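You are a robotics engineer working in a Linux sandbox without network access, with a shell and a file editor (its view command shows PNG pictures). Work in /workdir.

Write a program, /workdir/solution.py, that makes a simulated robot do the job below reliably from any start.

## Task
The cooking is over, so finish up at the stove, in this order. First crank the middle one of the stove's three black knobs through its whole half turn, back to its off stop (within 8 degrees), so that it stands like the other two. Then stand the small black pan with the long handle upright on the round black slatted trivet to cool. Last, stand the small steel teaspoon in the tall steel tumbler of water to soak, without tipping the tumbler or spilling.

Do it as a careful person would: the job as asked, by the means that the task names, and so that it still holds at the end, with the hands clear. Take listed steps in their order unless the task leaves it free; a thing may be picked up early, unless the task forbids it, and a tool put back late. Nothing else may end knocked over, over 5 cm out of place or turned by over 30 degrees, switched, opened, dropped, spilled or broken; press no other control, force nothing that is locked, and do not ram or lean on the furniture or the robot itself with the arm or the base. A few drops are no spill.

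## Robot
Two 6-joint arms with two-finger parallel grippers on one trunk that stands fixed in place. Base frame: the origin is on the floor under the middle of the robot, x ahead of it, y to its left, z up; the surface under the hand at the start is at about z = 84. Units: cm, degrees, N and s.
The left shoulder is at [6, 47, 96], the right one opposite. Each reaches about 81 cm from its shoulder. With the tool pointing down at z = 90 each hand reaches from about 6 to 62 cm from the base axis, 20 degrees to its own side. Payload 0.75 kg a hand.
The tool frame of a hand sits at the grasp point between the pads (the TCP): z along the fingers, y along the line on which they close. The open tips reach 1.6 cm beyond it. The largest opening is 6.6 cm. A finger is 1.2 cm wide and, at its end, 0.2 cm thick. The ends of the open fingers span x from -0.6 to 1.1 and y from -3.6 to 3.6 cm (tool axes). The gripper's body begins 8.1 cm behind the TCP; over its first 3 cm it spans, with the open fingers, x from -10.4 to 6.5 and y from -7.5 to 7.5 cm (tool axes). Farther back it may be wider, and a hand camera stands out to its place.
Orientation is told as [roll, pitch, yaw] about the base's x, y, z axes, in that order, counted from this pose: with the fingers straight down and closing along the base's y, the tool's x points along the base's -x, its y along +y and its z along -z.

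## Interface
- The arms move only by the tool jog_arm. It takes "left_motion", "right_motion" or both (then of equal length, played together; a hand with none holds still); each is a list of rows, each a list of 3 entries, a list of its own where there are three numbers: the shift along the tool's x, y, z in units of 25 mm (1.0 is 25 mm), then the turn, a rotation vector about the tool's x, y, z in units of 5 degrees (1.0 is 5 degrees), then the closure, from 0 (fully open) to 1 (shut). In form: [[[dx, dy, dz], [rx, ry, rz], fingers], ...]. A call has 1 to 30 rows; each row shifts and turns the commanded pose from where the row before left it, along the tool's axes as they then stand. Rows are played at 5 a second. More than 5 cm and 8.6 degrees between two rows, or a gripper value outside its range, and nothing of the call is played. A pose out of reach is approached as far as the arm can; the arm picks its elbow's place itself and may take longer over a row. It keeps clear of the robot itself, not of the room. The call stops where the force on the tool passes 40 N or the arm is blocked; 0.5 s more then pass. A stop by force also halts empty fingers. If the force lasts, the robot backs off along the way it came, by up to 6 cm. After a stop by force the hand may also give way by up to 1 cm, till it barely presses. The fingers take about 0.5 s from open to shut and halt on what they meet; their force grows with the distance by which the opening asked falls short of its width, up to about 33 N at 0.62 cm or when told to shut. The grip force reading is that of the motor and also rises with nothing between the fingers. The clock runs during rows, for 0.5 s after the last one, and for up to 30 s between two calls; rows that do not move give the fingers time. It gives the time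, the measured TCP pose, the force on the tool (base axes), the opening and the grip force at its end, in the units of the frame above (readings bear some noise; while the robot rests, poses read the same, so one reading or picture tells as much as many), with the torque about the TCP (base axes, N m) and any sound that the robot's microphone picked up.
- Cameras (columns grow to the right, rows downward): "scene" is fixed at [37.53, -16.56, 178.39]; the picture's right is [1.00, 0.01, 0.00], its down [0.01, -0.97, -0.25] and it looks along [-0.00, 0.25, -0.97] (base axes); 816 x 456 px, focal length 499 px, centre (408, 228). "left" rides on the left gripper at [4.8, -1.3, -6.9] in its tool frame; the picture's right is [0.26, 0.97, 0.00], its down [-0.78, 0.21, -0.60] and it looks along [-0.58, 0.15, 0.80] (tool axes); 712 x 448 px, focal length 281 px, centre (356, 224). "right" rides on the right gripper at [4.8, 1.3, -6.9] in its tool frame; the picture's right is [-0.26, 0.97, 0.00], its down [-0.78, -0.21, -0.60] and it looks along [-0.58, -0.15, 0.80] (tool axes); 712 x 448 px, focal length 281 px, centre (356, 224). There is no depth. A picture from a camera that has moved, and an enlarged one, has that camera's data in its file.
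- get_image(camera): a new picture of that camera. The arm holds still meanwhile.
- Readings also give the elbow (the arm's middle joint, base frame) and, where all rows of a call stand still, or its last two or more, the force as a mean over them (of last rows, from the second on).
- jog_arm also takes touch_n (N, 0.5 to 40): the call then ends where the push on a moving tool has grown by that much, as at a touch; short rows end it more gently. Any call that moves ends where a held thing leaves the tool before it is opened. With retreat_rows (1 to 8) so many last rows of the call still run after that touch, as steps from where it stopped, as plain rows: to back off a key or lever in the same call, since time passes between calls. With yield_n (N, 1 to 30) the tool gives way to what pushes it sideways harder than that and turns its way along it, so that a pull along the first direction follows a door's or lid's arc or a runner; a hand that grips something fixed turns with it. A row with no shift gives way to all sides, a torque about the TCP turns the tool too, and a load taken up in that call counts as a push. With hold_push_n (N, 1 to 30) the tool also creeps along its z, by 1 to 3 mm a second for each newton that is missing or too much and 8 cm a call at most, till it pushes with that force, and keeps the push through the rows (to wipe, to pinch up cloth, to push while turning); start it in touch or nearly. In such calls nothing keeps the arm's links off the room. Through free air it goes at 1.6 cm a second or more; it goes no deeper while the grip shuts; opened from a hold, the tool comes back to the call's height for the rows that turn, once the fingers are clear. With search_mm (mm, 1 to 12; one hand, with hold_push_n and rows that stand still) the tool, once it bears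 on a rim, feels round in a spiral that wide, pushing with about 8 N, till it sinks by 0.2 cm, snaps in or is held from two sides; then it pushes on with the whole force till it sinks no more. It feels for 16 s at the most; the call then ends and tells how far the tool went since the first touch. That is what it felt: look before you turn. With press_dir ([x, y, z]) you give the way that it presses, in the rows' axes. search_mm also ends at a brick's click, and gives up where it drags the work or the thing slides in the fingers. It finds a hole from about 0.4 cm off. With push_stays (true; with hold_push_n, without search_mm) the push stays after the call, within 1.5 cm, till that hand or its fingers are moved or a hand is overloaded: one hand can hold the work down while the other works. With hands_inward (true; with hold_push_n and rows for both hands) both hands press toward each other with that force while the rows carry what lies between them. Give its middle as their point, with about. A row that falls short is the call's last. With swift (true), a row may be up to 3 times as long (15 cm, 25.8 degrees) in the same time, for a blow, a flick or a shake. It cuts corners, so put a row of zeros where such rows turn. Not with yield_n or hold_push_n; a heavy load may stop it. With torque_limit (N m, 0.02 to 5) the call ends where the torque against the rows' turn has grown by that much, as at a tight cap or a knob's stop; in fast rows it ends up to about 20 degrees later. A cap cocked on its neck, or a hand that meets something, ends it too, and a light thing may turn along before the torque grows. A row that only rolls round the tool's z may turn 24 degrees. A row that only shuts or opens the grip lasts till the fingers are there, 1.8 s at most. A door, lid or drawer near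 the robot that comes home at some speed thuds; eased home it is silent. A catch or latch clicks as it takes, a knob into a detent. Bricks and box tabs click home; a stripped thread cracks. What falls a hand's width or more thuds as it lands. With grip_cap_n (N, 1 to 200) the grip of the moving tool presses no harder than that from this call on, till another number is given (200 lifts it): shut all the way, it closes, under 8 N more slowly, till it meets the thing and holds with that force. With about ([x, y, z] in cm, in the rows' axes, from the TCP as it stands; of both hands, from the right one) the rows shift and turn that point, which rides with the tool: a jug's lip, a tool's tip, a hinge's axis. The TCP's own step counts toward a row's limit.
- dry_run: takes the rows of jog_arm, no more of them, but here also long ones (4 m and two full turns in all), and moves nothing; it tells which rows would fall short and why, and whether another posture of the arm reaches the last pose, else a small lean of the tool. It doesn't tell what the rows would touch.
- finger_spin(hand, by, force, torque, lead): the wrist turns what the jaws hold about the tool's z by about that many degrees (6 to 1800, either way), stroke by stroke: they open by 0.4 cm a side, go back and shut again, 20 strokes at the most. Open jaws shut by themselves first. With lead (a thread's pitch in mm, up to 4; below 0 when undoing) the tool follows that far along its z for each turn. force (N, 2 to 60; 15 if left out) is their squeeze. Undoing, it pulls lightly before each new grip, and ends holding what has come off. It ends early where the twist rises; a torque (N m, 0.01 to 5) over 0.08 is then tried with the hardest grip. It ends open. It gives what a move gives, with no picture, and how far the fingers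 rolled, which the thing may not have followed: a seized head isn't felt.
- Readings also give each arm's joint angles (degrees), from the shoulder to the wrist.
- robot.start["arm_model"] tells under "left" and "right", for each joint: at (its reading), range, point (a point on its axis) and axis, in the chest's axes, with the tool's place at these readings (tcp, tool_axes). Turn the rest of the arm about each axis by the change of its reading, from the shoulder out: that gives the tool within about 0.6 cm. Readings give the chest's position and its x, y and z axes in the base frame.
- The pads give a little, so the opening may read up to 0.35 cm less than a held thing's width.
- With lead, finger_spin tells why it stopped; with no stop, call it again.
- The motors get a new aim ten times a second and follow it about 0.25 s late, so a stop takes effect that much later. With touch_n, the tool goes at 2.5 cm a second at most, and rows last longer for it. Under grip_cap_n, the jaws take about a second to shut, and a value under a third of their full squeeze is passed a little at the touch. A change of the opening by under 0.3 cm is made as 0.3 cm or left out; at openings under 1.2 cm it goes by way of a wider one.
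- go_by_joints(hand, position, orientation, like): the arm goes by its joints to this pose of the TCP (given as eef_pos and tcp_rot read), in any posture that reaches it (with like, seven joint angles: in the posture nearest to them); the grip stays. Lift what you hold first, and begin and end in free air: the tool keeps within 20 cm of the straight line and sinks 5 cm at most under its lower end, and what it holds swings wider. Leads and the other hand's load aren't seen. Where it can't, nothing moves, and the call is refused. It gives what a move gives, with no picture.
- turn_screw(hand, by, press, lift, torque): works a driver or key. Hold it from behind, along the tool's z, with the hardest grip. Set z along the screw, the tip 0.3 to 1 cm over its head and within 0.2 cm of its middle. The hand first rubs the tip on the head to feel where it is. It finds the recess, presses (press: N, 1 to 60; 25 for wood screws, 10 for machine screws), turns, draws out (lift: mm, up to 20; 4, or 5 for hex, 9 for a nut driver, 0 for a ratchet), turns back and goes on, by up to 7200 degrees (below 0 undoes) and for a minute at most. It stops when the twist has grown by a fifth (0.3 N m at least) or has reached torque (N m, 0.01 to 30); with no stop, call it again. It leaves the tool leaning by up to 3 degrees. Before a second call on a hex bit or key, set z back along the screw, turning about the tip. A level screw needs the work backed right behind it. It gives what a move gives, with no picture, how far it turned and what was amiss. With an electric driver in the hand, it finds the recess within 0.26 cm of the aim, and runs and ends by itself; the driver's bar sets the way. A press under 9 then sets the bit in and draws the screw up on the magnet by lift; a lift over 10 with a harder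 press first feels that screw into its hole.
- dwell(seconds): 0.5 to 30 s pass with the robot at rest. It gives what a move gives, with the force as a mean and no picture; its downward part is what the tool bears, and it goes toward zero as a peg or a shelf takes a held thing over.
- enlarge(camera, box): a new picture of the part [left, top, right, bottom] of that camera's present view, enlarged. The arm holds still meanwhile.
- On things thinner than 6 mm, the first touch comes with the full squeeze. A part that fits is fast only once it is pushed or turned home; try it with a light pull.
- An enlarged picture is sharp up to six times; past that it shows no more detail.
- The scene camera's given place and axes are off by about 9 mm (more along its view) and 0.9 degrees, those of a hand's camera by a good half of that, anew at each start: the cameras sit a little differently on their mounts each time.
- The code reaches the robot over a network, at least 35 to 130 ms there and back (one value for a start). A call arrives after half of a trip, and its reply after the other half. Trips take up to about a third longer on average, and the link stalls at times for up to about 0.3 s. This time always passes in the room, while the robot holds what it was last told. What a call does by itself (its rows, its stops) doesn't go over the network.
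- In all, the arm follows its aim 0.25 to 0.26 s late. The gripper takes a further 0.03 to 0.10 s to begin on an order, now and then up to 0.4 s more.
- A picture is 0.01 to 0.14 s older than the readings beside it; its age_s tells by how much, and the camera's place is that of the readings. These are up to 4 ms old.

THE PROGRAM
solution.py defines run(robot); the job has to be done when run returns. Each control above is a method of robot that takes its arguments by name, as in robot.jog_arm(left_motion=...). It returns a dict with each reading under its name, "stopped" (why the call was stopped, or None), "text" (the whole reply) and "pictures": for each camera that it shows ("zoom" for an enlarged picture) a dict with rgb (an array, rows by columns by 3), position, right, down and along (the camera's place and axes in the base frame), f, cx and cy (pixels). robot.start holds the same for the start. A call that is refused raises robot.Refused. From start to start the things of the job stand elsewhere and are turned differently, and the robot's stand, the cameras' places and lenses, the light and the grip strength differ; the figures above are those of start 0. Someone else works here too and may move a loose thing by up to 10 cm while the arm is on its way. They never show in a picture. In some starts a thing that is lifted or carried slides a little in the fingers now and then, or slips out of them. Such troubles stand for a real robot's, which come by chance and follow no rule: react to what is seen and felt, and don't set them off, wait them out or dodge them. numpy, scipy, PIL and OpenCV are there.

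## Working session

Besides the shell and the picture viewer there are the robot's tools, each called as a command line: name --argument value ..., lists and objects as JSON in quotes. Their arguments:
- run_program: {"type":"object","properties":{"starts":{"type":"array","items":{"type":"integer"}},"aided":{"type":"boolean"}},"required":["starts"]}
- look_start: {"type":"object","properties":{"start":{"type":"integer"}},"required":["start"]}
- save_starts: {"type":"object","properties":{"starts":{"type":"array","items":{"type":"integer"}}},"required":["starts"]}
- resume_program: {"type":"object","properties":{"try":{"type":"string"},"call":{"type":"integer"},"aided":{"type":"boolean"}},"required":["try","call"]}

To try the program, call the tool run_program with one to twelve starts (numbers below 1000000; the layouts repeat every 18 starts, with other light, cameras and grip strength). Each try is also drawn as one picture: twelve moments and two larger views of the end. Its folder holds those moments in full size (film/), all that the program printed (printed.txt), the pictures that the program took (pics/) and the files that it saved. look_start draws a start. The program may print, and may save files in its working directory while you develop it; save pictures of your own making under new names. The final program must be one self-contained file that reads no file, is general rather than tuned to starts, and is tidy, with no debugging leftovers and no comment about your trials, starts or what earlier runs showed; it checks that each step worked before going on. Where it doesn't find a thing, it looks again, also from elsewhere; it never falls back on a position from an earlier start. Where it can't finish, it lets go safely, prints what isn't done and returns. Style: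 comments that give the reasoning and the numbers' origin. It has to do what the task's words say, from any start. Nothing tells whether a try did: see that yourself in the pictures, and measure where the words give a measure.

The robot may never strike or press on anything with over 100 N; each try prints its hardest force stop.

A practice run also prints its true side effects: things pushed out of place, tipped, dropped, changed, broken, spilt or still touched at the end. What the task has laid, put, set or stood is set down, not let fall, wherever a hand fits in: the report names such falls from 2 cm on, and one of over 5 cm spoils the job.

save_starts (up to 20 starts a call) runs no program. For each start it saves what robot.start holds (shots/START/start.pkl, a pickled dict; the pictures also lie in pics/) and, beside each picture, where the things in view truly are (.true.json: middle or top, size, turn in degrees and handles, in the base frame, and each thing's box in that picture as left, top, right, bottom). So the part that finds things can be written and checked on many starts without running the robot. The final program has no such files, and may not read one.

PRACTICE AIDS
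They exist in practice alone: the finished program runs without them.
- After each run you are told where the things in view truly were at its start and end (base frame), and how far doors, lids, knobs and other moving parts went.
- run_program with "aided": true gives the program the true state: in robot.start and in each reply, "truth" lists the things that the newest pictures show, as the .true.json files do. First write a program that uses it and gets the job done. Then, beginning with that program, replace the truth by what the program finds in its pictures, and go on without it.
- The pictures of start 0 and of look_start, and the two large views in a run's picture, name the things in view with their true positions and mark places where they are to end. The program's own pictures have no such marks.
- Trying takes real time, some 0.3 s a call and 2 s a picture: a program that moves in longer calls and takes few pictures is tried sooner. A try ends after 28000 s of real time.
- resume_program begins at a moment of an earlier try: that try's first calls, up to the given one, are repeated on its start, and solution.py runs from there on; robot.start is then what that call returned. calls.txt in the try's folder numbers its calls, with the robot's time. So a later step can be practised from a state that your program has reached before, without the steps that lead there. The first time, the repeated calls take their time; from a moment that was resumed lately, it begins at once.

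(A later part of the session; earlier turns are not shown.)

```bash
cd /workdir && cat dev/sum.sh && cat dev/lg.sh && dev/sum.sh 026 | head -80; wc -l src/*.py
```

```text
#!/bin/bash
# one summary per start of a run
for r in runs/$1_*; do L=$r/log.txt; echo "== $r: $(cut -c1-200 $r/printed.txt | tail -1)"
echo " knob: $(grep "^stroke" $L | awk '{print $(NF-1)}' | tr '\n' ' ') | nofix $(grep -c 'fix None' $L) | stops $(grep -c ' STOP\|REFUSED' $L) | pan tilts $(grep '^held pan\|^set down' $L | grep -o 'tilt [0-9]* z' | awk '{printf "%s ",$2}') | scene spoon $(grep '^survey' $L | sed 's/.*(spoon //; s/.* \([0-9.]*\))))/\1/; s/))//' | tr '\n' ' ')"
echo " spoon fits: $(grep '^see spoon' $L | awk '{printf "%s ",$3}') gaps $(grep '^spoon gripped\|^lifted\|^carried\|^brought\|^hanging\|^down' $L | sed 's/spoon gripped/g/' | awk '{printf "%s%s ",substr($1,1,1),$2}')"
grep "TROUBLE" $L | cut -c1-90 | uniq -c; grep "^down" $L | sed 's/.*T:spoon \(\[[^]]*\]\).* z \(\[[^]]*\]\) T:tumbler \(\[[^]]*\]\).*tilt \([0-9]*\).*/ down \1 z \2 tumbler \3 tilt \4/' | cut -c1-120
done
#!/bin/bash
# short log of a run
grep -v " move \| look \|^find\| swing \|^handle\|^survey\|fingers \[\|^knob \|^left T\|^laid\|^opened\|^see pan\|^watch" runs/$1/log.txt | sed 's/T:tumbler \(\[[^]]*\]\).*/tum \1/; s/T:spoon//; s/T:pan//' | cut -c1-${2:-200}
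== runs/026_start19: All done.
 knob: 4.07 3.21 2.38 4.84  | nofix 0 | stops 1 | pan tilts 0 0 0 1 1 0  | scene spoon 0.88 0.88 0.87 0.56 None 
 spoon fits: 0.87 0.83 0.68 0.81 0.66 0.65  gaps g0.66 l0.66 c0.66 g0.66 l0.66 b0.66 h0.66 d0.66 
 down [43.9, -11.7, 91.4] z [84.4, 98.4] tumbler [44.0, -12.0, 89.2] tilt 0
== runs/026_start22: All done.
 knob: 4.25 2.22 4.70  | nofix 0 | stops 0 | pan tilts 1 1 1 2 2 1  | scene spoon 0.88 0.88 0.88 0.62 None 
 spoon fits: 0.83 0.88 0.67 0.83 0.70 0.82  gaps g0.67 l0.67 c0.67 g0.70 l0.70 b0.70 h0.70 d0.70 
 down [43.2, -16.3, 91.4] z [84.4, 98.4] tumbler [44.0, -17.0, 89.2] tilt 0
== runs/026_start25: All done.
 knob: 4.40 2.18 4.66  | nofix 0 | stops 1 | pan tilts 2 1 2 1 2 2  | scene spoon 0.88 0.89 0.88 0.76 0.78 None 
 spoon fits: 0.84 0.86 0.71 0.81 0.60 0.70 0.64 0.71  gaps g0.68 l0.68 c0.00 g0.42 l0.42 c0.42 g0.66 l0.66 b0.66 h0.66 d0.66 
 down [44.2, -16.8, 91.4] z [84.3, 98.4] tumbler [44.0, -17.0, 89.2] tilt 0
== runs/026_start26: Not done: stand the teaspoon in the tumbler. Troubles: the spoon cannot be reached safely; the spoon is no longer where it was seen.
 knob: 4.34 2.17 4.46  | nofix 1 | stops 0 | pan tilts 4 1 2 1 1 1  | scene spoon None None None None None None None None None 
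 spoon fits: 0.52  gaps 
      1 TROUBLE the spoon cannot be reached safely
      1 TROUBLE the spoon is no longer where it was seen
      5 TROUBLE the spoon cannot be reached safely
== runs/026_start27: All done.
 knob: 4.42 2.18 4.73  | nofix 10 | stops 0 | pan tilts 3 4 2 3 2 5 2 1 7 5  | scene spoon 0.87 0.87 0.87 0.87 0.63 None 
 spoon fits: 0.75 0.85 0.69 0.69 0.70 0.82  gaps g0.68 l0.68 c0.68 g0.68 l0.65 b0.65 h0.65 d0.65 
 down [44.1, -17.0, 91.8] z [84.8, 98.8] tumbler [44.0, -17.0, 89.2] tilt 0
== runs/026_start28: All done.
 knob: 4.17 2.28 4.62  | nofix 0 | stops 0 | pan tilts 2 1 1 1 2 0  | scene spoon 0.88 0.88 0.88 0.89 0.55 None 
 spoon fits: 0.88 0.43 0.73 0.87 0.70 0.86 0.72 0.83  gaps g0.68 l0.68 c0.68 g0.68 l0.68 b0.68 h0.68 d0.68 
      1 TROUBLE the spoon is no longer where it was seen
 down [44.0, -16.6, 91.5] z [84.5, 98.5] tumbler [44.0, -17.0, 89.2] tilt 0
== runs/026_start29: All done.
 knob: 4.49 2.21 4.78  | nofix 0 | stops 0 | pan tilts 1 1 1 1 1 1  | scene spoon 0.90 0.90 0.90 0.80 None 
 spoon fits: 0.84 0.86 0.71 0.81 0.70 0.69  gaps g0.68 l0.68 c0.68 g0.70 l0.70 b0.70 h0.70 d0.70 
 down [43.6, -16.2, 91.4] z [84.4, 98.4] tumbler [44.0, -17.0, 89.2] tilt 0
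== runs/026_start33: All done.
 knob: 4.45 2.18 4.70  | nofix 1 | stops 1 | pan tilts 2 2 3 4 6 6  | scene spoon 0.80 0.80 0.80 0.63 0.52 0.52 0.59 0.41 None 
 spoon fits: 0.76 0.80 0.72 0.76 0.70 0.67 0.69 0.15 0.67 0.76 0.66 0.75 0.69 0.79  gaps g0.67 l0.67 c0.00 g0.48 l0.48 c0.48 g0.67 l0.67 c0.67 g0.67 l0.67 b0.67 h0.67 h0.67 h0.67 h0.67 g0.13 l0.13 b0.13 h0.13 h0.13 d0.13 
      1 TROUBLE the spoon is no longer where it was seen
      1 TROUBLE the spoon hangs too badly in the fingers
 down [44.1, -15.9, 92.0] z [84.9, 99.1] tumbler [44.0, -17.0, 89.2] tilt 0
   81 src/a_head.py
   64 src/b_kin.py
  144 src/c_view.py
  212 src/d_arm.py
   76 src/e_knobfind.py
  136 src/f_things.py
  162 src/g_kitchen.py
  100 src/h_knob.py
  153 src/i_pan.py
  329 src/j_spoon.py
   33 src/z_run.py
 1490 total
```

```bash
cd /workdir && dev/lg.sh 026_start26 260 | head -120
```

```text
inspect TRUE 180.00
stroke 0.06 38 True (-10 28) gap 4.34 11.80
turned 4.65 F (3.60 -5.50 -0.20) T (-0.14 0.22 0.14) TRUE 142.40
inspect TRUE 142.40
stroke -53.12 38 False (-10 28) gap 2.17 11.30
turned 2.39 F (-4.80 2.20 -0.30) T (0.04 -0.15 0.48) TRUE 46.50
inspect TRUE 46.60
stroke -46.50 12.00 True (-10 28) gap 4.46 13.60
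turned 4.68 F (3.20 -3.80 0.00) T (-0.55 0.02 0.58) TRUE -0.00
inspect TRUE -0.00
pan plan 0 left (-1 0)
gripped 0.68 0.77 [-0.10 -0.15 0.00] -89.48  [41.6, -0.2, 87.3] yaw -92.0 tilt 0 z [84.0, 90.7] tum [44.0, -17.0, 89.2]
held pan 130.10 0.84 [40.64 5.88 84.69] [-0.00 2.43 0.92] tilt 2.84 -88.49 gap 0.65  [41.8, -0.3, 87.6] yaw -91.0 tilt 4 z [83.4, 91.7]
held pan 132.90 0.84 [40.67 5.70 87.21] [-0.00 2.52 0.92] tilt 0.26 -89.39 gap 0.65  [41.7, -0.4, 90.3] yaw -91.0 tilt 1 z [86.7, 94.0]
held pan 136.50 0.78 [38.57 13.49 87.20] [-0.00 2.53 0.98] tilt 0.50 -78.31 gap 0.65  [40.6, 7.7, 90.4] yaw -81.0 tilt 2 z [86.7, 94.1]
held pan 139.90 0.75 [36.07 20.98 87.86] [-0.00 2.51 1.00] tilt 0.71 -47.05 gap 0.65  [41.3, 16.7, 90.9] yaw -49.0 tilt 1 z [87.4, 94.5]
held pan 143.20 0.70 [34.68 27.70 87.28] [-0.00 2.59 1.64] tilt 1.23 -0.22 gap 0.65  [41.9, 27.6, 90.5] yaw -2.0 tilt 1 z [86.9, 94.2]
trivet at hover ([0.14 -0.03 0.00] 0.70)
set down [0.02 -0.01 -0.07]  [41.9, 27.4, 89.2] yaw -3.0 tilt 1 z [85.7, 92.6]
soak plan [70.15 24.63 84.00] -106.41 2 right 0
TROUBLE the spoon cannot be reached safely
soak plan [62.40 -10.45 84.00] -99.31 2 right 0
lay plan 4.67 0.94 right (0 -50 180 -30) [43.89 5.13 84.00] -160.00 10
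see spoon 0.52 [2.40 1.03 -0.01] -102.03 -5.32  [55.0, -5.0, 84.7] yaw -90.0 tilt 0 z [84.0, 85.4]
TROUBLE the spoon is no longer where it was seen
soak plan [70.01 24.62 84.00] -106.02 2 right 0
TROUBLE the spoon cannot be reached safely
soak plan [70.06 24.58 84.00] -106.31 2 right 0
TROUBLE the spoon cannot be reached safely
soak plan [76.92 -17.47 84.00] 100.36 2 right 0
TROUBLE the spoon cannot be reached safely
soak plan [70.08 24.61 84.00] -106.53 2 right 0
TROUBLE the spoon cannot be reached safely
soak plan [70.17 24.63 84.00] -106.64 2 right 0
TROUBLE the spoon cannot be reached safely
```

```bash
cd /workdir && grep "^survey\|^find" runs/026_start26/log.txt | cut -c1-330; ls runs/026_start26 runs/026_start26/pics | head -100; cat src/g_kitchen.py src/f_things.py
```

```text
find (([40.88 4.05] 0.77) ([42.95 3.48] 0.46))
find (([36.42 28.37] 0.69) ([37.17 28.03] 0.54))
find (([43.22 -17.29] 0.80) ([47.80 2.41] 0.57))
find (([54.28 -1.73] 0.61) ([54.22 47.25] 0.53))
survey ((pan ([40.88 4.05 84.00] -88.50 0.77)) (trivet ([36.42 28.37 84.00] 0.00 0.69)) (tumbler ([43.22 -17.29 84.00] 0.00 0.80)) (spoon None))
find (([40.88 4.03] 0.77) ([43.01 3.38] 0.46))
find (([36.42 28.37] 0.69) ([37.21 28.05] 0.53))
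find (([43.18 -17.27] 0.81) ([39.74 7.63] 0.40))
find (([54.28 -1.73] 0.60) ([54.20 47.25] 0.54))
survey ((pan ([40.88 4.03 84.00] -88.50 0.77)) (trivet ([36.42 28.37 84.00] 0.00 0.69)) (tumbler ([43.18 -17.27 84.00] 0.00 0.81)) (spoon None))
find (([36.56 28.34] 0.70) ([37.89 27.95] 0.47))
find (([33.94 28.53] 0.68) ([33.94 28.53] 0.68))
find (([36.55 28.31] 0.70) ([37.69 28.02] 0.51))
find (([43.19 -17.24] 0.78) ([39.91 16.20] 0.39))
find (([54.28 -1.73] 0.61) ([54.23 47.24] 0.55))
survey ((pan ([34.63 28.01 85.80] -2.50 0.75)) (trivet ([36.55 28.31 84.00] 0.00 0.70)) (tumbler ([43.19 -17.24 84.00] 0.00 0.78)) (spoon None))
find (([70.15 24.63] 0.65) ([70.54 18.70] 0.61))
find (([33.94 28.53] 0.67) ([33.96 28.50] 0.67))
find (([36.57 28.31] 0.70) ([37.80 27.88] 0.51))
find (([43.19 -17.24] 0.77) ([66.30 -8.08] 0.31))
find (([54.28 -1.73] 0.62) ([54.21 47.25] 0.55))
survey ((pan ([34.64 28.00 85.80] -2.50 0.74)) (trivet ([36.57 28.31 84.00] 0.00 0.70)) (tumbler ([43.19 -17.24 84.00] 0.00 0.77)) (spoon None))
find (([70.26 18.77] 0.63) ([67.04 15.24] 0.59))
find (([62.40 -10.45] 0.66) ([74.69 -20.24] 0.65))
find (([33.93 28.52] 0.68) ([34.78 29.54] 0.45))
find (([36.56 28.31] 0.70) ([37.87 27.94] 0.51))
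find (([43.20 -17.14] 0.77) ([39.80 15.38] 0.32))
find (([54.28 -1.74] 0.61) ([54.21 47.25] 0.56))
survey ((pan ([34.62 28.02 85.80] -2.50 0.76)) (trivet ([36.56 28.31 84.00] 0.00 0.70)) (tumbler ([43.20 -17.14 84.00] 0.00 0.77)) (spoon None))
find (([70.01 24.62] 0.66) ([70.10 33.07] 0.64))
find (([33.93 28.54] 0.68) ([33.93 28.54] 0.68))
find (([36.57 28.31] 0.70) ([36.57 28.30] 0.70))
find (([43.19 -17.23] 0.78) ([39.82 15.38] 0.32))
find (([54.28 -1.73] 0.60) ([54.21 47.24] 0.54))
survey ((pan ([34.62 28.02 85.80] -2.50 0.76)) (trivet ([36.57 28.31 84.00] 0.00 0.70)) (tumbler ([43.19 -17.23 84.00] 0.00 0.78)) (spoon None))
find (([70.06 24.58] 0.63) ([70.58 19.12] 0.61))
find (([33.94 28.52] 0.69) ([34.10 28.28] 0.53))
find (([36.57 28.30] 0.69) ([38.27 28.24] 0.44))
find (([43.22 -17.27] 0.78) ([45.46 -16.63] 0.33))
find (([54.28 -1.73] 0.61) ([54.21 47.25] 0.53))
survey ((pan ([34.63 28.01 85.80] -2.50 0.77)) (trivet ([36.57 28.30 84.00] 0.00 0.69)) (tumbler ([43.22 -17.27 84.00] 0.00 0.78)) (spoon None))
find (([70.33 18.91] 0.62) ([69.80 25.13] 0.58))
find (([76.92 -17.47] 0.70) ([77.66 -6.96] 0.69))
find (([33.93 28.54] 0.67) ([34.11 28.34] 0.58))
find (([36.55 28.31] 0.70) ([36.55 28.31] 0.70))
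find (([43.19 -17.15] 0.78) ([45.58 -16.67] 0.33))
find (([54.28 -1.73] 0.62) ([54.21 47.25] 0.54))
survey ((pan ([34.62 28.04 85.80] -3.00 0.74)) (trivet ([36.55 28.31 84.00] 0.00 0.70)) (tumbler ([43.19 -17.15 84.00] 0.00 0.78)) (spoon None))
find (([70.08 24.61] 0.65) ([70.50 18.71] 0.62))
find (([33.93 28.52] 0.68) ([33.93 28.52] 0.68))
find (([36.56 28.31] 0.71) ([36.56 28.31] 0.71))
find (([43.20 -17.14] 0.78) ([45.51 -16.63] 0.32))
find (([54.28 -1.73] 0.62) ([54.22 47.25] 0.54))
survey ((pan ([34.62 28.01 85.80] -2.50 0.76)) (trivet ([36.56 28.31 84.00] 0.00 0.71)) (tumbler ([43.20 -17.14 84.00] 0.00 0.78)) (spoon None))
find (([70.17 24.63] 0.65) ([70.70 19.56] 0.63))
runs/026_start26:
calls.txt
film
film.png
log.txt
pics
printed.txt
solution.py

runs/026_start26/pics:
000_left.json
000_left.png
000_right.json
000_right.png
000_scene.json
000_scene.png
003_scene.json
003_scene.png
004_zoom.json
004_zoom.png
005_zoom.json
005_zoom.png
006_zoom.json
006_zoom.png
007_zoom.json
007_zoom.png
011_left.json
011_left.png
015_left.json
015_left.png
018_left.json
018_left.png
033_left.json
033_left.png
048_left.json
048_left.png
063_left.json
063_left.png
067_scene.json
067_scene.png
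068_zoom.json
068_zoom.png
069_zoom.json
069_zoom.png
070_zoom.json
070_zoom.png
071_zoom.json
071_zoom.png
076_left.json
076_left.png
079_left.json
079_left.png
087_left.json
087_left.png
091_left.json
091_left.png
093_left.json
093_left.png
096_left.json
096_left.png
098_left.json
098_left.png
100_left.json
100_left.png
101_scene.json
101_scene.png
102_zoom.json
102_zoom.png
103_zoom.json
103_zoom.png
104_zoom.json
104_zoom.png
105_zoom.json
105_zoom.png
113_scene.json
113_scene.png
114_zoom.json
114_zoom.png
115_zoom.json
115_zoom.png
116_zoom.json
116_zoom.png
117_zoom.json
117_zoom.png
121_left.json
121_left.png
123_scene.json
123_scene.png
124_zoom.json
124_zoom.png
125_zoom.json
125_zoom.png
126_zoom.json
126_zoom.png
127_zoom.json
127_zoom.png
130_left.json
130_left.png
135_right.json
135_right.png


# --------------------------------------------------------------------------- the whole kitchen

def block(*spans):
    """Points that fill a box, at most 2 cm apart."""
    return np.array(list(itertools.product(*(np.linspace(a, b, int((b - a) / 2) + 2) for a, b in spans))))


# The gripper in tool axes, as the other hand's camera shows it: a cross within the given bounds.
HAND_BODY = np.vstack([block((-2.7, 2.7), (-3.7, 3.7), (-8.1, -4.5)),     # the fingers' roots
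                       block((-2.2, 2.2), (-7.5, 7.5), (-11.1, -8.1)),    # their rail
                       block((-11.5, -4), (-2.7, 2.7), (-14, -9)),        # a housing
                       block((2, 6.5), (-2.3, 2.3), (-10.5, -8)),         # the camera
                       block((-4, 3.5), (-3.5, 3.5), (-24, -11.1))])      # the wrist
SAFE_HEIGHT = COUNTER + 21  # where the hand passes over the tumbler with the spoon in it


def hand_points(place, axes):
    return place + HAND_BODY @ axes.T


def handle_points(pan):
    return pan.at([(along, 0, 3.2 + 0.18 * along) for along in np.linspace(PAN_RADIUS, PAN_LENGTH - 0.7, 8)])


def distance_to_drum(points, foot, radius, height):
    return np.maximum(level_distance(points, foot) - radius, points[:, 2] - foot[2] - height).min()


def distance_to_tumbler(points, tumbler):
    return distance_to_drum(points, tumbler.place, TUMBLER_RADIUS, TUMBLER_HEIGHT)


def distance_to_pan(points, pan):
    return min(distance_to_drum(points, pan.place, PAN_RADIUS, PAN_HEIGHT),
               np.linalg.norm(points[:, None] - handle_points(pan), axis=2).min() - 1)


def overhead(arm, place, axes):
    """The pose high over this one, drawn toward the shoulder where the arm would get straight."""
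    top = np.array([*place[:2], max(place[2], SAFE_HEIGHT)])
    outward = unit((top - HAND * axes[:, 2] - shoulder(arm.side)) * [1, 1, 0])
    return top - 1.1 * max(0, stretch(arm.side, top - arm.shift, axes) - 56) * outward, axes


class Load:
    """A thing in a hand, kept in tool axes: as it was gripped, and as it was last seen."""

    def __init__(self, arm, thing):
        self.arm = arm
        self.gripped = self.seen = thing.carried(arm.pose(), ORIGIN)

    def update(self, thing):
        self.seen = thing.carried(self.arm.pose(), ORIGIN)

    def now(self):
        return self.seen.carried(ORIGIN, self.arm.pose())

    def unslipped(self):
        return self.gripped.carried(ORIGIN, self.arm.pose())

    def hand_for(self, goal):
        return Thing(*ORIGIN).carried(self.seen.pose, goal.pose).pose


class Kitchen:
    """The two arms, the plan of the counter, and the things as they were last seen."""

    def __init__(self, robot):
        self.robot = robot
        self.arms = {side: Arm(robot, side) for side in SIDES}
        self.pan = self.trivet = self.tumbler = self.spoon = None
        self.last_spoon = self.backdrop = None  # the scene camera's last sure sight of the spoon, and of all else
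        self.clearing = None  # where the pan stood at first

    def nearest(self, thing):
        return min(self.arms.values(), key=lambda arm: level_distance(shoulder(arm.side), thing.place))

    def travel(self, arm, place, axes):
        """Bring an empty hand up, and by way of its joints high over this pose."""
        if arm.pose()[0][2] < SAFE_HEIGHT - 3:
            arm.move(*overhead(arm, *arm.pose()), within=2, step=3)
        arm.swing(*overhead(arm, place, axes))

    def park(self, arm):
        home = np.array([16, 20 * SIDES[arm.side], COUNTER + 24])  # before the counter, out of the scene camera's way
        if np.linalg.norm(arm.pose()[0] - home) > 5:
            self.travel(arm, home, DOWN)

    def ready(self, arm):
        """The arm, with its camera's seat measured; the bright wall is straight ahead."""
        for dip in (12, 4, 20, -4):
            if arm.seat is None:
                self.travel(arm, np.array([48, 20 * SIDES[arm.side], COUNTER + 23]), pointing(0, dip))
                arm.set_gap(OPENING)
                arm.find_fingers()
        return arm

    def hulls(self):
        """Points round each raised thing that is known."""
        hulls = [thing.drum(radius + 0.3, height) for thing, radius, height in (
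            (self.pan, PAN_RADIUS, PAN_HEIGHT), (self.trivet, TRIVET_RADIUS, TRIVET_HEIGHT),
            (self.tumbler, TUMBLER_RADIUS, TUMBLER_HEIGHT)) if thing]
        return hulls + ([self.pan.at(block((PAN_RADIUS, PAN_LENGTH), (-1, 1), (4.3, 6.5)))] if self.pan else [])

    def without_things(self, view):
        for hull in self.hulls():
            view.hide(hull)
        return view

    def look(self, arm):
        return arm.look(self.plan, self.hulls())

    def search(self, view, backdrop=None):
        """Look for the things that are not known, each with those before it left out: the pan's
        floor is as round as the tumbler, and its handle as slim as the spoon. The least fits lie
        midway between those of the things and those of the clutter that is most like them."""
        pan = None if self.pan else find(view, PAN, 0.5)
        self.pan = self.pan or pan
        self.trivet = self.trivet or find(self.without_things(copy.deepcopy(view)), TRIVET, 0.3)
        if pan:
            if self.trivet and level_distance(pan.place, self.trivet.place) < TRIVET_RADIUS:  # then it stands higher
                eye = view.place - pan.at(PAN_HEIGHT * UP)
                pan = settle(view, PAN, Thing(pan.place + eye / eye[2] * TRIVET_HEIGHT), (0.2, 0.2, 0))
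            self.pan = with_handle(view, pan)
        self.tumbler = self.tumbler or find(self.without_things(view), TUMBLER, 0.52)
        if backdrop is not None:  # in the lamp's glare the spoon fits no better than streaks of the grain
            view.grey -= backdrop
        self.spoon = self.spoon or find(self.without_things(view), SPOON, 0.63 if backdrop is None else 0.38,
                                        range(0, 360, 5), self.last_spoon)

    def survey(self):
        """Find all things afresh with the scene camera, since anyone may have moved them."""
        for arm in self.arms.values():
            self.park(arm)
        self.pan = self.trivet = self.tumbler = self.spoon = None
        scene = scene_view(self.robot)
        self.search(copy.deepcopy(scene), self.backdrop)
        self.plan = Plan(self.without_things(scene))
        if self.spoon and self.spoon.fit > 0.6:
            scene.hide(self.spoon.at(block((SPOON_END - 1, SPOON_TIP + 1), (-2.2, 2.2), (0, 1))))
            self.last_spoon = self.spoon
            self.backdrop = (scene.grey - masked_blur(scene.grey, scene.clear > 0, 30)) * scene.clear
        log("survey", [(n, getattr(self, n) and (getattr(self, n).place, getattr(self, n).azimuth, getattr(self, n).fit)) for n in ("pan", "trivet", "tumbler", "spoon")])

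    def need(self, *names):
        """Make sure that these things are known; missing ones are sought with the hands' cameras."""
        posts = list(itertools.product((32, 44, 24, 38, 50), (15, -15)))  # each shows the next 20 cm past the fingers
        while missing := [name for name in names if not getattr(self, name)]:
            if not posts:
                raise Trouble(f"the {missing[0]} is nowhere to be seen")
            x, y = posts.pop(0)
            arm = self.ready(self.arms["left" if y > 0 else "right"])
            self.travel(arm, np.array([x, y, SAFE_HEIGHT]), pointing(0, 72))
            arm.set_gap(OPENING)
            self.search(self.look(arm))
            self.park(arm)
        if self.clearing is None and self.pan:
            self.clearing = self.pan.place


# ------------------------------------------------------------------------- seeing the things

def strokes(points):
    """A line through these points as short strokes: the middle and the direction of each."""
    points = np.array(points, float)
    return np.stack([(points[1:] + points[:-1]) / 2, np.diff(points, axis=0)], 1)


def ring(radius, height, count=48):
    return strokes(circle(height * UP, radius, count)[np.r_[:count, 0]])


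def both_sides(profile, count):
    """The two edges of a handle along x, from rows of (x, half width, height)."""
    along = np.linspace(profile[0][0], profile[-1][0], count + 1)
    edge = np.column_stack([np.interp(along, [row[0] for row in profile], column) for column in np.transpose(profile)])
    return np.concatenate([strokes(edge), strokes(edge * [1, -1, 1])])


# Outlines in parts, which count alike, about the point where the thing stands on the counter.
PAN_RADIUS, PAN_HEIGHT, PAN_LENGTH = 6.5, 4.3, 18.2  # the last from the bowl's middle to the handle's end
PAN = [ring(PAN_RADIUS - 0.05, PAN_HEIGHT), ring(5.65, 1.7), ring(4.3, 0.55)]  # rim, bend of the wall, floor
PAN_HANDLE = [both_sides([(7, 0.3, 4.3), (9.6, 0.3, 4.9)], 6), both_sides([(10.2, 0.7, 5.0), (17.8, 0.7, 6.1)], 14)]
TRIVET_RADIUS, TRIVET_HEIGHT = 8.95, 1.8
TRIVET = [ring(TRIVET_RADIUS, 1.3, 64), ring(8.24, 1.4, 64)]  # the edges of its hoop
TUMBLER_RADIUS, TUMBLER_HEIGHT, TUMBLER_FLOOR = 3.8, 10.4, 0.4
TUMBLER = [ring(TUMBLER_RADIUS - 0.05, TUMBLER_HEIGHT)]
# The spoon's point is where it is gripped, 3.8 cm from the handle's end: the last 3 cm lie too
# flat on the counter, and the rest of its length must reach the tumbler's floor.
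SPOON_END, SPOON_MIDDLE, SPOON_BOWL, SPOON_TIP = -3.8, 3.2, 7.95, 10.2
SPOON = [both_sides([(-3.5, 0.44, 0.15), (-1.8, 0.42, 0.2), (0, 0.36, 0.55), (3, 0.26, 1.2), (5.3, 0.22, 1.4)], 22),
         ring(1, 1.05, 32) * [2.25, 1.43, 1] + [[SPOON_BOWL, 0, 0], [0, 0, 0]],
         strokes([(-3.55, 0.42, 0.15), (SPOON_END, 0.15, 0.15), (SPOON_END, -0.15, 0.15), (-3.55, -0.42, 0.15)])[[0, 1, 1, 2]]]


class Thing:
    """A thing's place and axes, and how well its outline fits there."""

    def __init__(self, place, axes=np.eye(3), fit=0.0):
        self.place, self.axes, self.fit = np.array(place, float), axes, fit
        self.pose, self.azimuth = (self.place, axes), azimuth_of(axes[:, 0])

    def at(self, points):
        return self.place + np.array(points, float) @ self.axes.T

    def carried(self, old, new):
        """Where it gets when the hand that holds it goes from the pose old to new."""
        turn = new[1] @ old[1].T
        return Thing(new[0] + turn @ (self.place - old[0]), turn @ self.axes)

    def drum(self, radius, height):
        """Points round it, if it is round."""
        return self.at(np.vstack([circle(0 * UP, radius), circle(height * UP, radius)]))


def edge_field(grey, seen, sigma):
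    """Edges as complex numbers of twice their normal's angle, so that both flanks of a line
    agree and clutter cancels. Strength saturates at a step of about a fifth in brightness."""
    grey = blur(grey, sigma)
    slope = (cv2.Sobel(grey, -1, 1, 0) + 1j * cv2.Sobel(grey, -1, 0, 1)) * sigma / 8
    field = slope ** 2 / (np.abs(slope) ** 2 + 0.04 ** 2) * cv2.erode(seen.astype(np.uint8), np.ones((5, 5)))
    return np.dstack([field.real, field.imag]).astype(np.float32)


def candidates(view, outline, azimuths, count):
    """The likeliest poses on the whole counter, from the view laid flat at the outline's height."""
    cell, height = 0.15, outline[0][:, 0, 2].mean()
    grid = plane_grid(Plan.BOX, COUNTER + height, cell)
    field = blur(edge_field(*view.sample(grid), 1.0), 1.3)[::2, ::2]
    rows, columns = field.shape[:2]
    field = np.pad(field, ((50, 50), (50, 50), (0, 0)))
    scores = np.zeros((len(azimuths), rows, columns), np.float32)
    for score, azimuth in zip(scores, azimuths):
        for part in (part for part in outline if abs(part[:, 0, 2].mean() - height) < 1):
            for point, direction in part @ rotation(azimuth * UP).T:
                i, j = np.round(point[:2] / (2 * cell)).astype(int) + 50
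                angle = np.radians(-2 * azimuth_of(direction))
                score += field[i:i + rows, j:j + columns] @ np.float32([np.cos(angle), np.sin(angle)]) / len(part) ** 0.5
    best, found = scores.max(0), []
    for _ in range(count):
        i, j = np.unravel_index(best.argmax(), best.shape)
        found.append(Thing(grid[2 * i, 2 * j] - height * UP, rotation(azimuths[scores[:, i, j].argmax()] * UP)))
        best[max(i - 5, 0):i + 6, max(j - 5, 0):j + 6] = -1e3
    return found


def outline_fits(view, field, outline, places, axes):
    """For many poses: how well the outline's strokes lie on edges, from 0 to 1. A part that is
    more than half hidden loses by that, so that nothing is found behind the fingers."""
    turns, fits = axes.transpose(0, 2, 1), []
    for part in outline:
        points = places[:, None] + part[:, 0] @ turns
        pixels = view.pixels(points)
        along = (view.pixels(points + 0.1 * part[:, 1] @ turns) - pixels) @ [1, 1j]
        edges, seen = (cv2.remap(image, pixels.astype(np.float32), None, cv2.INTER_LINEAR) for image in (field, view.clear))
        agreement = -(edges @ [1, -1j] * along ** 2).real / (np.abs(along) ** 2 + 1e-9)
        fits.append(np.sum(agreement * seen, 1) / np.maximum(seen.sum(1), 0.45 * len(part)))
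    return np.average(fits, 0, np.sqrt([len(part) for part in outline]))


def settle(view, outline, guess, shifts, turns=(0, 0, 0), pivot=(0, 0, 0)):
    """The pose near guess at which the outline fits the view best. It is sought by about so many
    cm along the thing's own axes, and by so many degrees about them at its point pivot."""
    scale = view.focal / np.linalg.norm(guess.place - view.place)  # pixels for a cm
    field = edge_field(view.grey, view.clear > 0, np.clip(scale / 14, 0.8, 2))
    reach = scale * max(*shifts, max(turns) / 8)  # a degree moves a point 7 cm out by an eighth of a cm

    def poses(changes):
        axes = guess.axes @ rotation(changes[:, 3:])
        return guess.at(changes[:, :3] + pivot) - axes @ pivot, axes

    def score(changes, index):
        return outline_fits(view, blur(field, max(0.3 * reach * 0.65 ** index, 0.5)), outline, *poses(changes))

    places, axes = poses(climb(score, np.zeros(6), [*shifts, *turns], 500, 12)[None])
    return Thing(places[0], axes[0], outline_fits(view, field, outline, places, axes)[0])


def find(view, outline, least, azimuths=(0,), last=None):
    """The best fit on the counter, or None if it is under least. A thing that was seen before has
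    been carried 20 cm and moved 10 at most since; what looks like it farther off is something else."""
    turns = (0, 0, 2 if len(azimuths) > 1 else 0)
    found = [settle(view, outline, guess, (0.3, 0.3, 0), turns) for guess in candidates(view, outline, azimuths, 8)
             if not last or level_distance(guess.place, last.place) < 32]
    log("find", [(thing.place[:2], thing.fit) for thing in sorted(found, key=lambda t: -t.fit)[:2]])
    return max((thing for thing in found if thing.fit > least), key=lambda thing: thing.fit, default=None)


def with_handle(view, pan):
    """The pan, turned to where its handle fits best: a bright steel neck, then a black grip."""
    axes = pan.axes @ rotation(np.outer(np.arange(0, 360, 0.5), UP))
    fits = outline_fits(view, edge_field(view.grey, view.clear > 0, 1.0), PAN_HANDLE, np.tile(pan.place, (len(axes), 1)), axes)
    neck, grip = (view.sample(pan.place + (part[:, 0] * [1, 0, 1]) @ axes.transpose(0, 2, 1))[0].mean(1) for part in PAN_HANDLE)
    fits += 0.4 * np.tanh(neck - grip)
    log("handle", azimuth_of(axes[fits.argmax(), :, 0]), fits.max(), np.roll(fits, -fits.argmax())[30:-30].max())
    return Thing(pan.place, axes[fits.argmax()], pan.fit)
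```

```bash
cd /workdir && cat src/c_view.py && cat dev/replay.py && python3 -c "
from PIL import Image
import glob
ims=[Image.open(f'runs/026_start26/pics/00{k}_zoom.png') for k in (4,5,6,7)]
print([i.size for i in ims])
"
```

```text
# ---------------------------------------------------------------------------------- pictures

def blur(image, sigma):
    return cv2.GaussianBlur(image, (0, 0), sigma)


def masked_blur(image, valid, sigma):
    weight = valid.astype(np.float32)
    return blur(image * weight, sigma) / (blur(weight, sigma) + 1e-4)


def pick(image, pixels):
    """The image's values at any array of (column, row) pairs."""
    return map_coordinates(image, np.moveaxis(pixels, -1, 0)[::-1], order=1, mode="nearest")


class View:
    """A picture with its camera. Brightness is kept as a logarithm, so exposure drops out."""

    def __init__(self, picture):
        self.rgb = np.asarray(picture["rgb"], np.float32)
        self.grey = np.log(self.rgb.mean(2) + 8)
        self.clear = np.ones_like(self.grey)
        self.place = np.array(picture["position"], float)
        self.axes = np.column_stack([picture["right"], picture["down"], picture["along"]])
        self.focal = picture["f"]
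        self.centre = np.array([picture["cx"], picture["cy"]]) - 0.5

    def pixels(self, points):
        local = (points - self.place) @ self.axes
        return np.clip(self.centre + self.focal * local[..., :2] / np.maximum(local[..., 2:], 1e-2), -2e4, 2e4)

    def ray(self, pixel):
        return unit(self.axes @ np.append((pixel - self.centre) / self.focal, 1))

    def hide(self, points):
        """Leave out what the hull of these points covers."""
        ahead = points[(points - self.place) @ self.axes[:, 2] > 0.5]
        if len(ahead) > 2:
            cv2.fillConvexPoly(self.clear, cv2.convexHull(self.pixels(ahead).astype(np.int32)), 0)

    def sample(self, points):
        """The brightness at a grid of points, and where it is seen."""
        pixels = self.pixels(points).astype(np.float32)
        return (cv2.remap(self.grey, pixels, None, cv2.INTER_LINEAR),
                cv2.remap(self.clear, pixels, None, cv2.INTER_LINEAR) > 0.99)


def plane_grid(box, height, cell):
    """Points on a level plane; box is (least x, least y, most x, most y), rows run along x."""
    x, y = np.meshgrid(np.arange(box[0], box[2], cell), np.arange(box[1], box[3], cell), indexing="ij")
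    return np.stack([x, y, np.full_like(x, height)], -1)


def scene_view(robot):
    """The scene camera's picture at twice its size, put together from its enlarged quarters."""
    plain = robot.get_image(camera="scene")["pictures"]["scene"]
    height, width = (size // 2 for size in plain["rgb"].shape[:2])
    whole = np.zeros((4 * height, 4 * width, 3), np.float32)
    for top, left in itertools.product((0, height), (0, width)):
        part = robot.enlarge(camera="scene", box=[left, top, left + width, top + height])["pictures"]["zoom"]["rgb"]
        gain = np.median(plain["rgb"][top:top + height, left:left + width]) / max(np.median(part), 1)  # each has its own exposure
        whole[2 * top:2 * (top + height), 2 * left:2 * (left + width)] = np.where(part > 240, part, part * gain)
    return View({**plain, "rgb": whole, "f": 2 * plain["f"], "cx": 2 * plain["cx"], "cy": 2 * plain["cy"]})


class Plan:
    """The counter's grain from above, against which the hand cameras find their true pose."""

    BOX = (24, -45, 80, 55)  # the part of the counter that the hands reach
    CELL = 0.125             # about one pixel of a twice enlarged scene picture
    PATCH = 14               # half a patch, in cells: 3.6 cm hold a few streaks of the grain

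    def __init__(self, view):
        self.points = plane_grid(self.BOX, COUNTER, self.CELL)
        self.grain = self.grain_of(*view.sample(self.points), 0.9)

    @staticmethod
    def grain_of(grey, seen, fineness):
        """Fine detail at even contrast; glare (over 225 of 255) shows no grain."""
        seen = seen & (grey < np.log(225 + 8))
        detail = masked_blur(grey, seen, fineness) - masked_blur(grey, seen, 4)
        contrast = np.sqrt(masked_blur(detail * detail, seen, 8) + 0.02 ** 2)
        return np.tanh(detail / contrast / 1.5) * seen

    def matches(self, view, reach, fineness):
        """Patches of counter in the view, each with its likeness to the plan at every offset."""
        grey, seen = view.sample(self.points)
        distance = np.linalg.norm(self.points - view.place, axis=-1)
        seen &= (distance < 50) & (view.place[2] - COUNTER > 0.22 * distance)  # farther or flatter is a smear
        grain, half = self.grain_of(grey, seen, fineness), self.PATCH
        cover = cv2.blur((grain * self.grain != 0).astype(np.float32), (2 * half + 1,) * 2)
        cells = np.argwhere(cover[half:-half:half, half:-half:half] > 0.6) * half + half
        cells = cells[np.random.default_rng(0).permutation(len(cells))[:160]]
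        padded, surfaces = np.pad(self.grain, reach), []
        for i, j in cells:
            patch = grain[i - half:i + half + 1, j - half:j + half + 1]
            window = padded[i - half:i + half + 1 + 2 * reach, j - half:j + half + 1 + 2 * reach]
            energy = cv2.matchTemplate(window * window, np.ones_like(patch), cv2.TM_CCORR).clip(20)
            likeness = cv2.matchTemplate(window, patch, cv2.TM_CCORR) / np.sqrt(energy * np.sum(patch * patch) + 1e-3)
            surfaces.append(np.maximum(likeness, 0) ** 2)
        return self.points[cells[:, 0], cells[:, 1]], np.array(surfaces)

    def register(self, view, pivot, cm, degrees):
        """The shift and the turn about pivot that lay the view on the plan, or None.

        cm and degrees say how wrong the view's pose may be. A streak fixes a patch only across
        itself, so no patch is matched alone: the pose is sought that suits all of them at once.
        """
        spread = np.repeat([cm, degrees], 3)
        place, axes, best = view.place, view.axes, np.zeros(6)
        for narrowing in (1, 0.35, 0.12):
            reach = int(narrowing * 2 * (cm + 25 * np.radians(degrees)) / self.CELL) + 3
            points, surfaces = self.matches(view, reach, 1.3 if narrowing == 1 else 0.9)
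            if len(points) < 10:
                break
            rays = (points - view.place) @ view.axes

            def likeness(poses, stack):
                turns = rotation(poses[:, 3:])
                eyes = (pivot + poses[:, :3] + turns @ (place - pivot))[:, None]
                ways = rays @ (turns @ axes).transpose(0, 2, 1)
                hits = eyes[..., :2] + ways[..., :2] * (COUNTER - eyes[..., 2:]) / np.minimum(ways[..., 2:], -1e-3)
                rows, columns = np.moveaxis((hits - points[:, :2]) / self.CELL + reach, -1, 0)
                patches = np.broadcast_to(np.arange(len(points)), rows.shape)
                return map_coordinates(stack, [patches, rows, columns], order=1)

            def score(poses, index):
                smear = reach / 12 * 0.7 ** index
                stack = np.array([blur(s, smear) for s in surfaces]) if smear > 0.5 else surfaces
                return likeness(poses, stack).sum(1) - 0.15 * np.square(poses / spread).sum(1)

            best = climb(score, best, spread * narrowing, 1500 if narrowing == 1 else 450, 14)
            turn = rotation(best[3:])
            view.place, view.axes = pivot + best[:3] + turn @ (place - pivot), turn @ axes
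        else:
            fits = likeness(best[None], surfaces)[0]
            self.quality = len(fits), fits.mean(), (fits > 0.3).sum()
            if (fits > 0.3).sum() >= max(6, 0.2 * len(fits)):
                return best[:3], turn
        view.place, view.axes = place, axes
        return None


"""views of a run, posed as in its log"""
import sys,glob,re,os; sys.path[:0]=['dev','tmp']
import lib; from lib import *; import dio; from t1 import Fake,fake
def nums(s): return np.array([float(x) for x in re.findall(r'-?\d+\.?\d*',s)])
def looks(run,which=lambda l,nxt:True):
    """(file, side, view, following lines, arm, log line index)"""
    L=open(run+'/log.txt').read().split('\n'); out=[]
    files={h:sorted(glob.glob(run+f'/pics/*_{h}.png'))[1:] for h in SIDES}; cs={}; last={}
    for i,l in enumerate(L):
        w=l.split()
        if l.startswith('watch tumbler'):
            h='left'; l=last[h]
        elif len(w)>1 and w[1] in('fingers','look'): h=w[0]
        else: continue
        f=files[h].pop(0)
        if w[1]=='fingers': cs[h]=nums(l); continue
        last[h]=l
        if not which(L[i],L[i+1]): continue
        n=nums(l[l.index('shift'):]); g=re.search(r'gap (\d+\.\d+)',l); g=float(g[1]) if g else 6.59; A=Arm(Fake(fake(dio.loadpic(f),h,g)),h)
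        A.shift,A.tilt,A.roll=n[:3],rotation(n[3:6]),rotation(n[6]*UP); e=cs[h]; A.seat=A.given_seat[0]+e[:3],rotation(e[3:6] if len(e)>6 else np.zeros(3))@A.given_seat[1]
        out.append((f,h,A.picture(),L[i:i+3],A,i))
    return out
class Tiles:
    def __init__(s,run,k):
        z=sorted(glob.glob(run+'/pics/*_zoom.png'))[4*k:][:4]; s.z=[dio.loadpic(f) for f in z]
        s.s=dio.loadpic([f for f in sorted(glob.glob(run+'/pics/*_scene.png')) if f<z[0]][-1])
    def get_image(s,camera): return {'pictures':{'scene':s.s}}
    def enlarge(s,camera,box): return {'pictures':{'zoom':s.z.pop(0)}}
def scene(run,k=0): return scene_view(Tiles(run,k))
def scene_before(run,f):
    z=sorted(glob.glob(run+'/pics/*_zoom.png')); return scene(run,len([x for x in z if x<f])//4-1)
def top(v,box,z,cell,gamma=.7):
    P=plane_grid(box,z,cell); im=cv2.remap(v.rgb,v.pixels(P).astype(np.float32),None,cv2.INTER_LINEAR)
    return (255*(im.clip(0,255)/255)**gamma).astype(np.uint8)[::-1,::-1].copy()
[(816, 456), (816, 456), (816, 456), (816, 456)]
```

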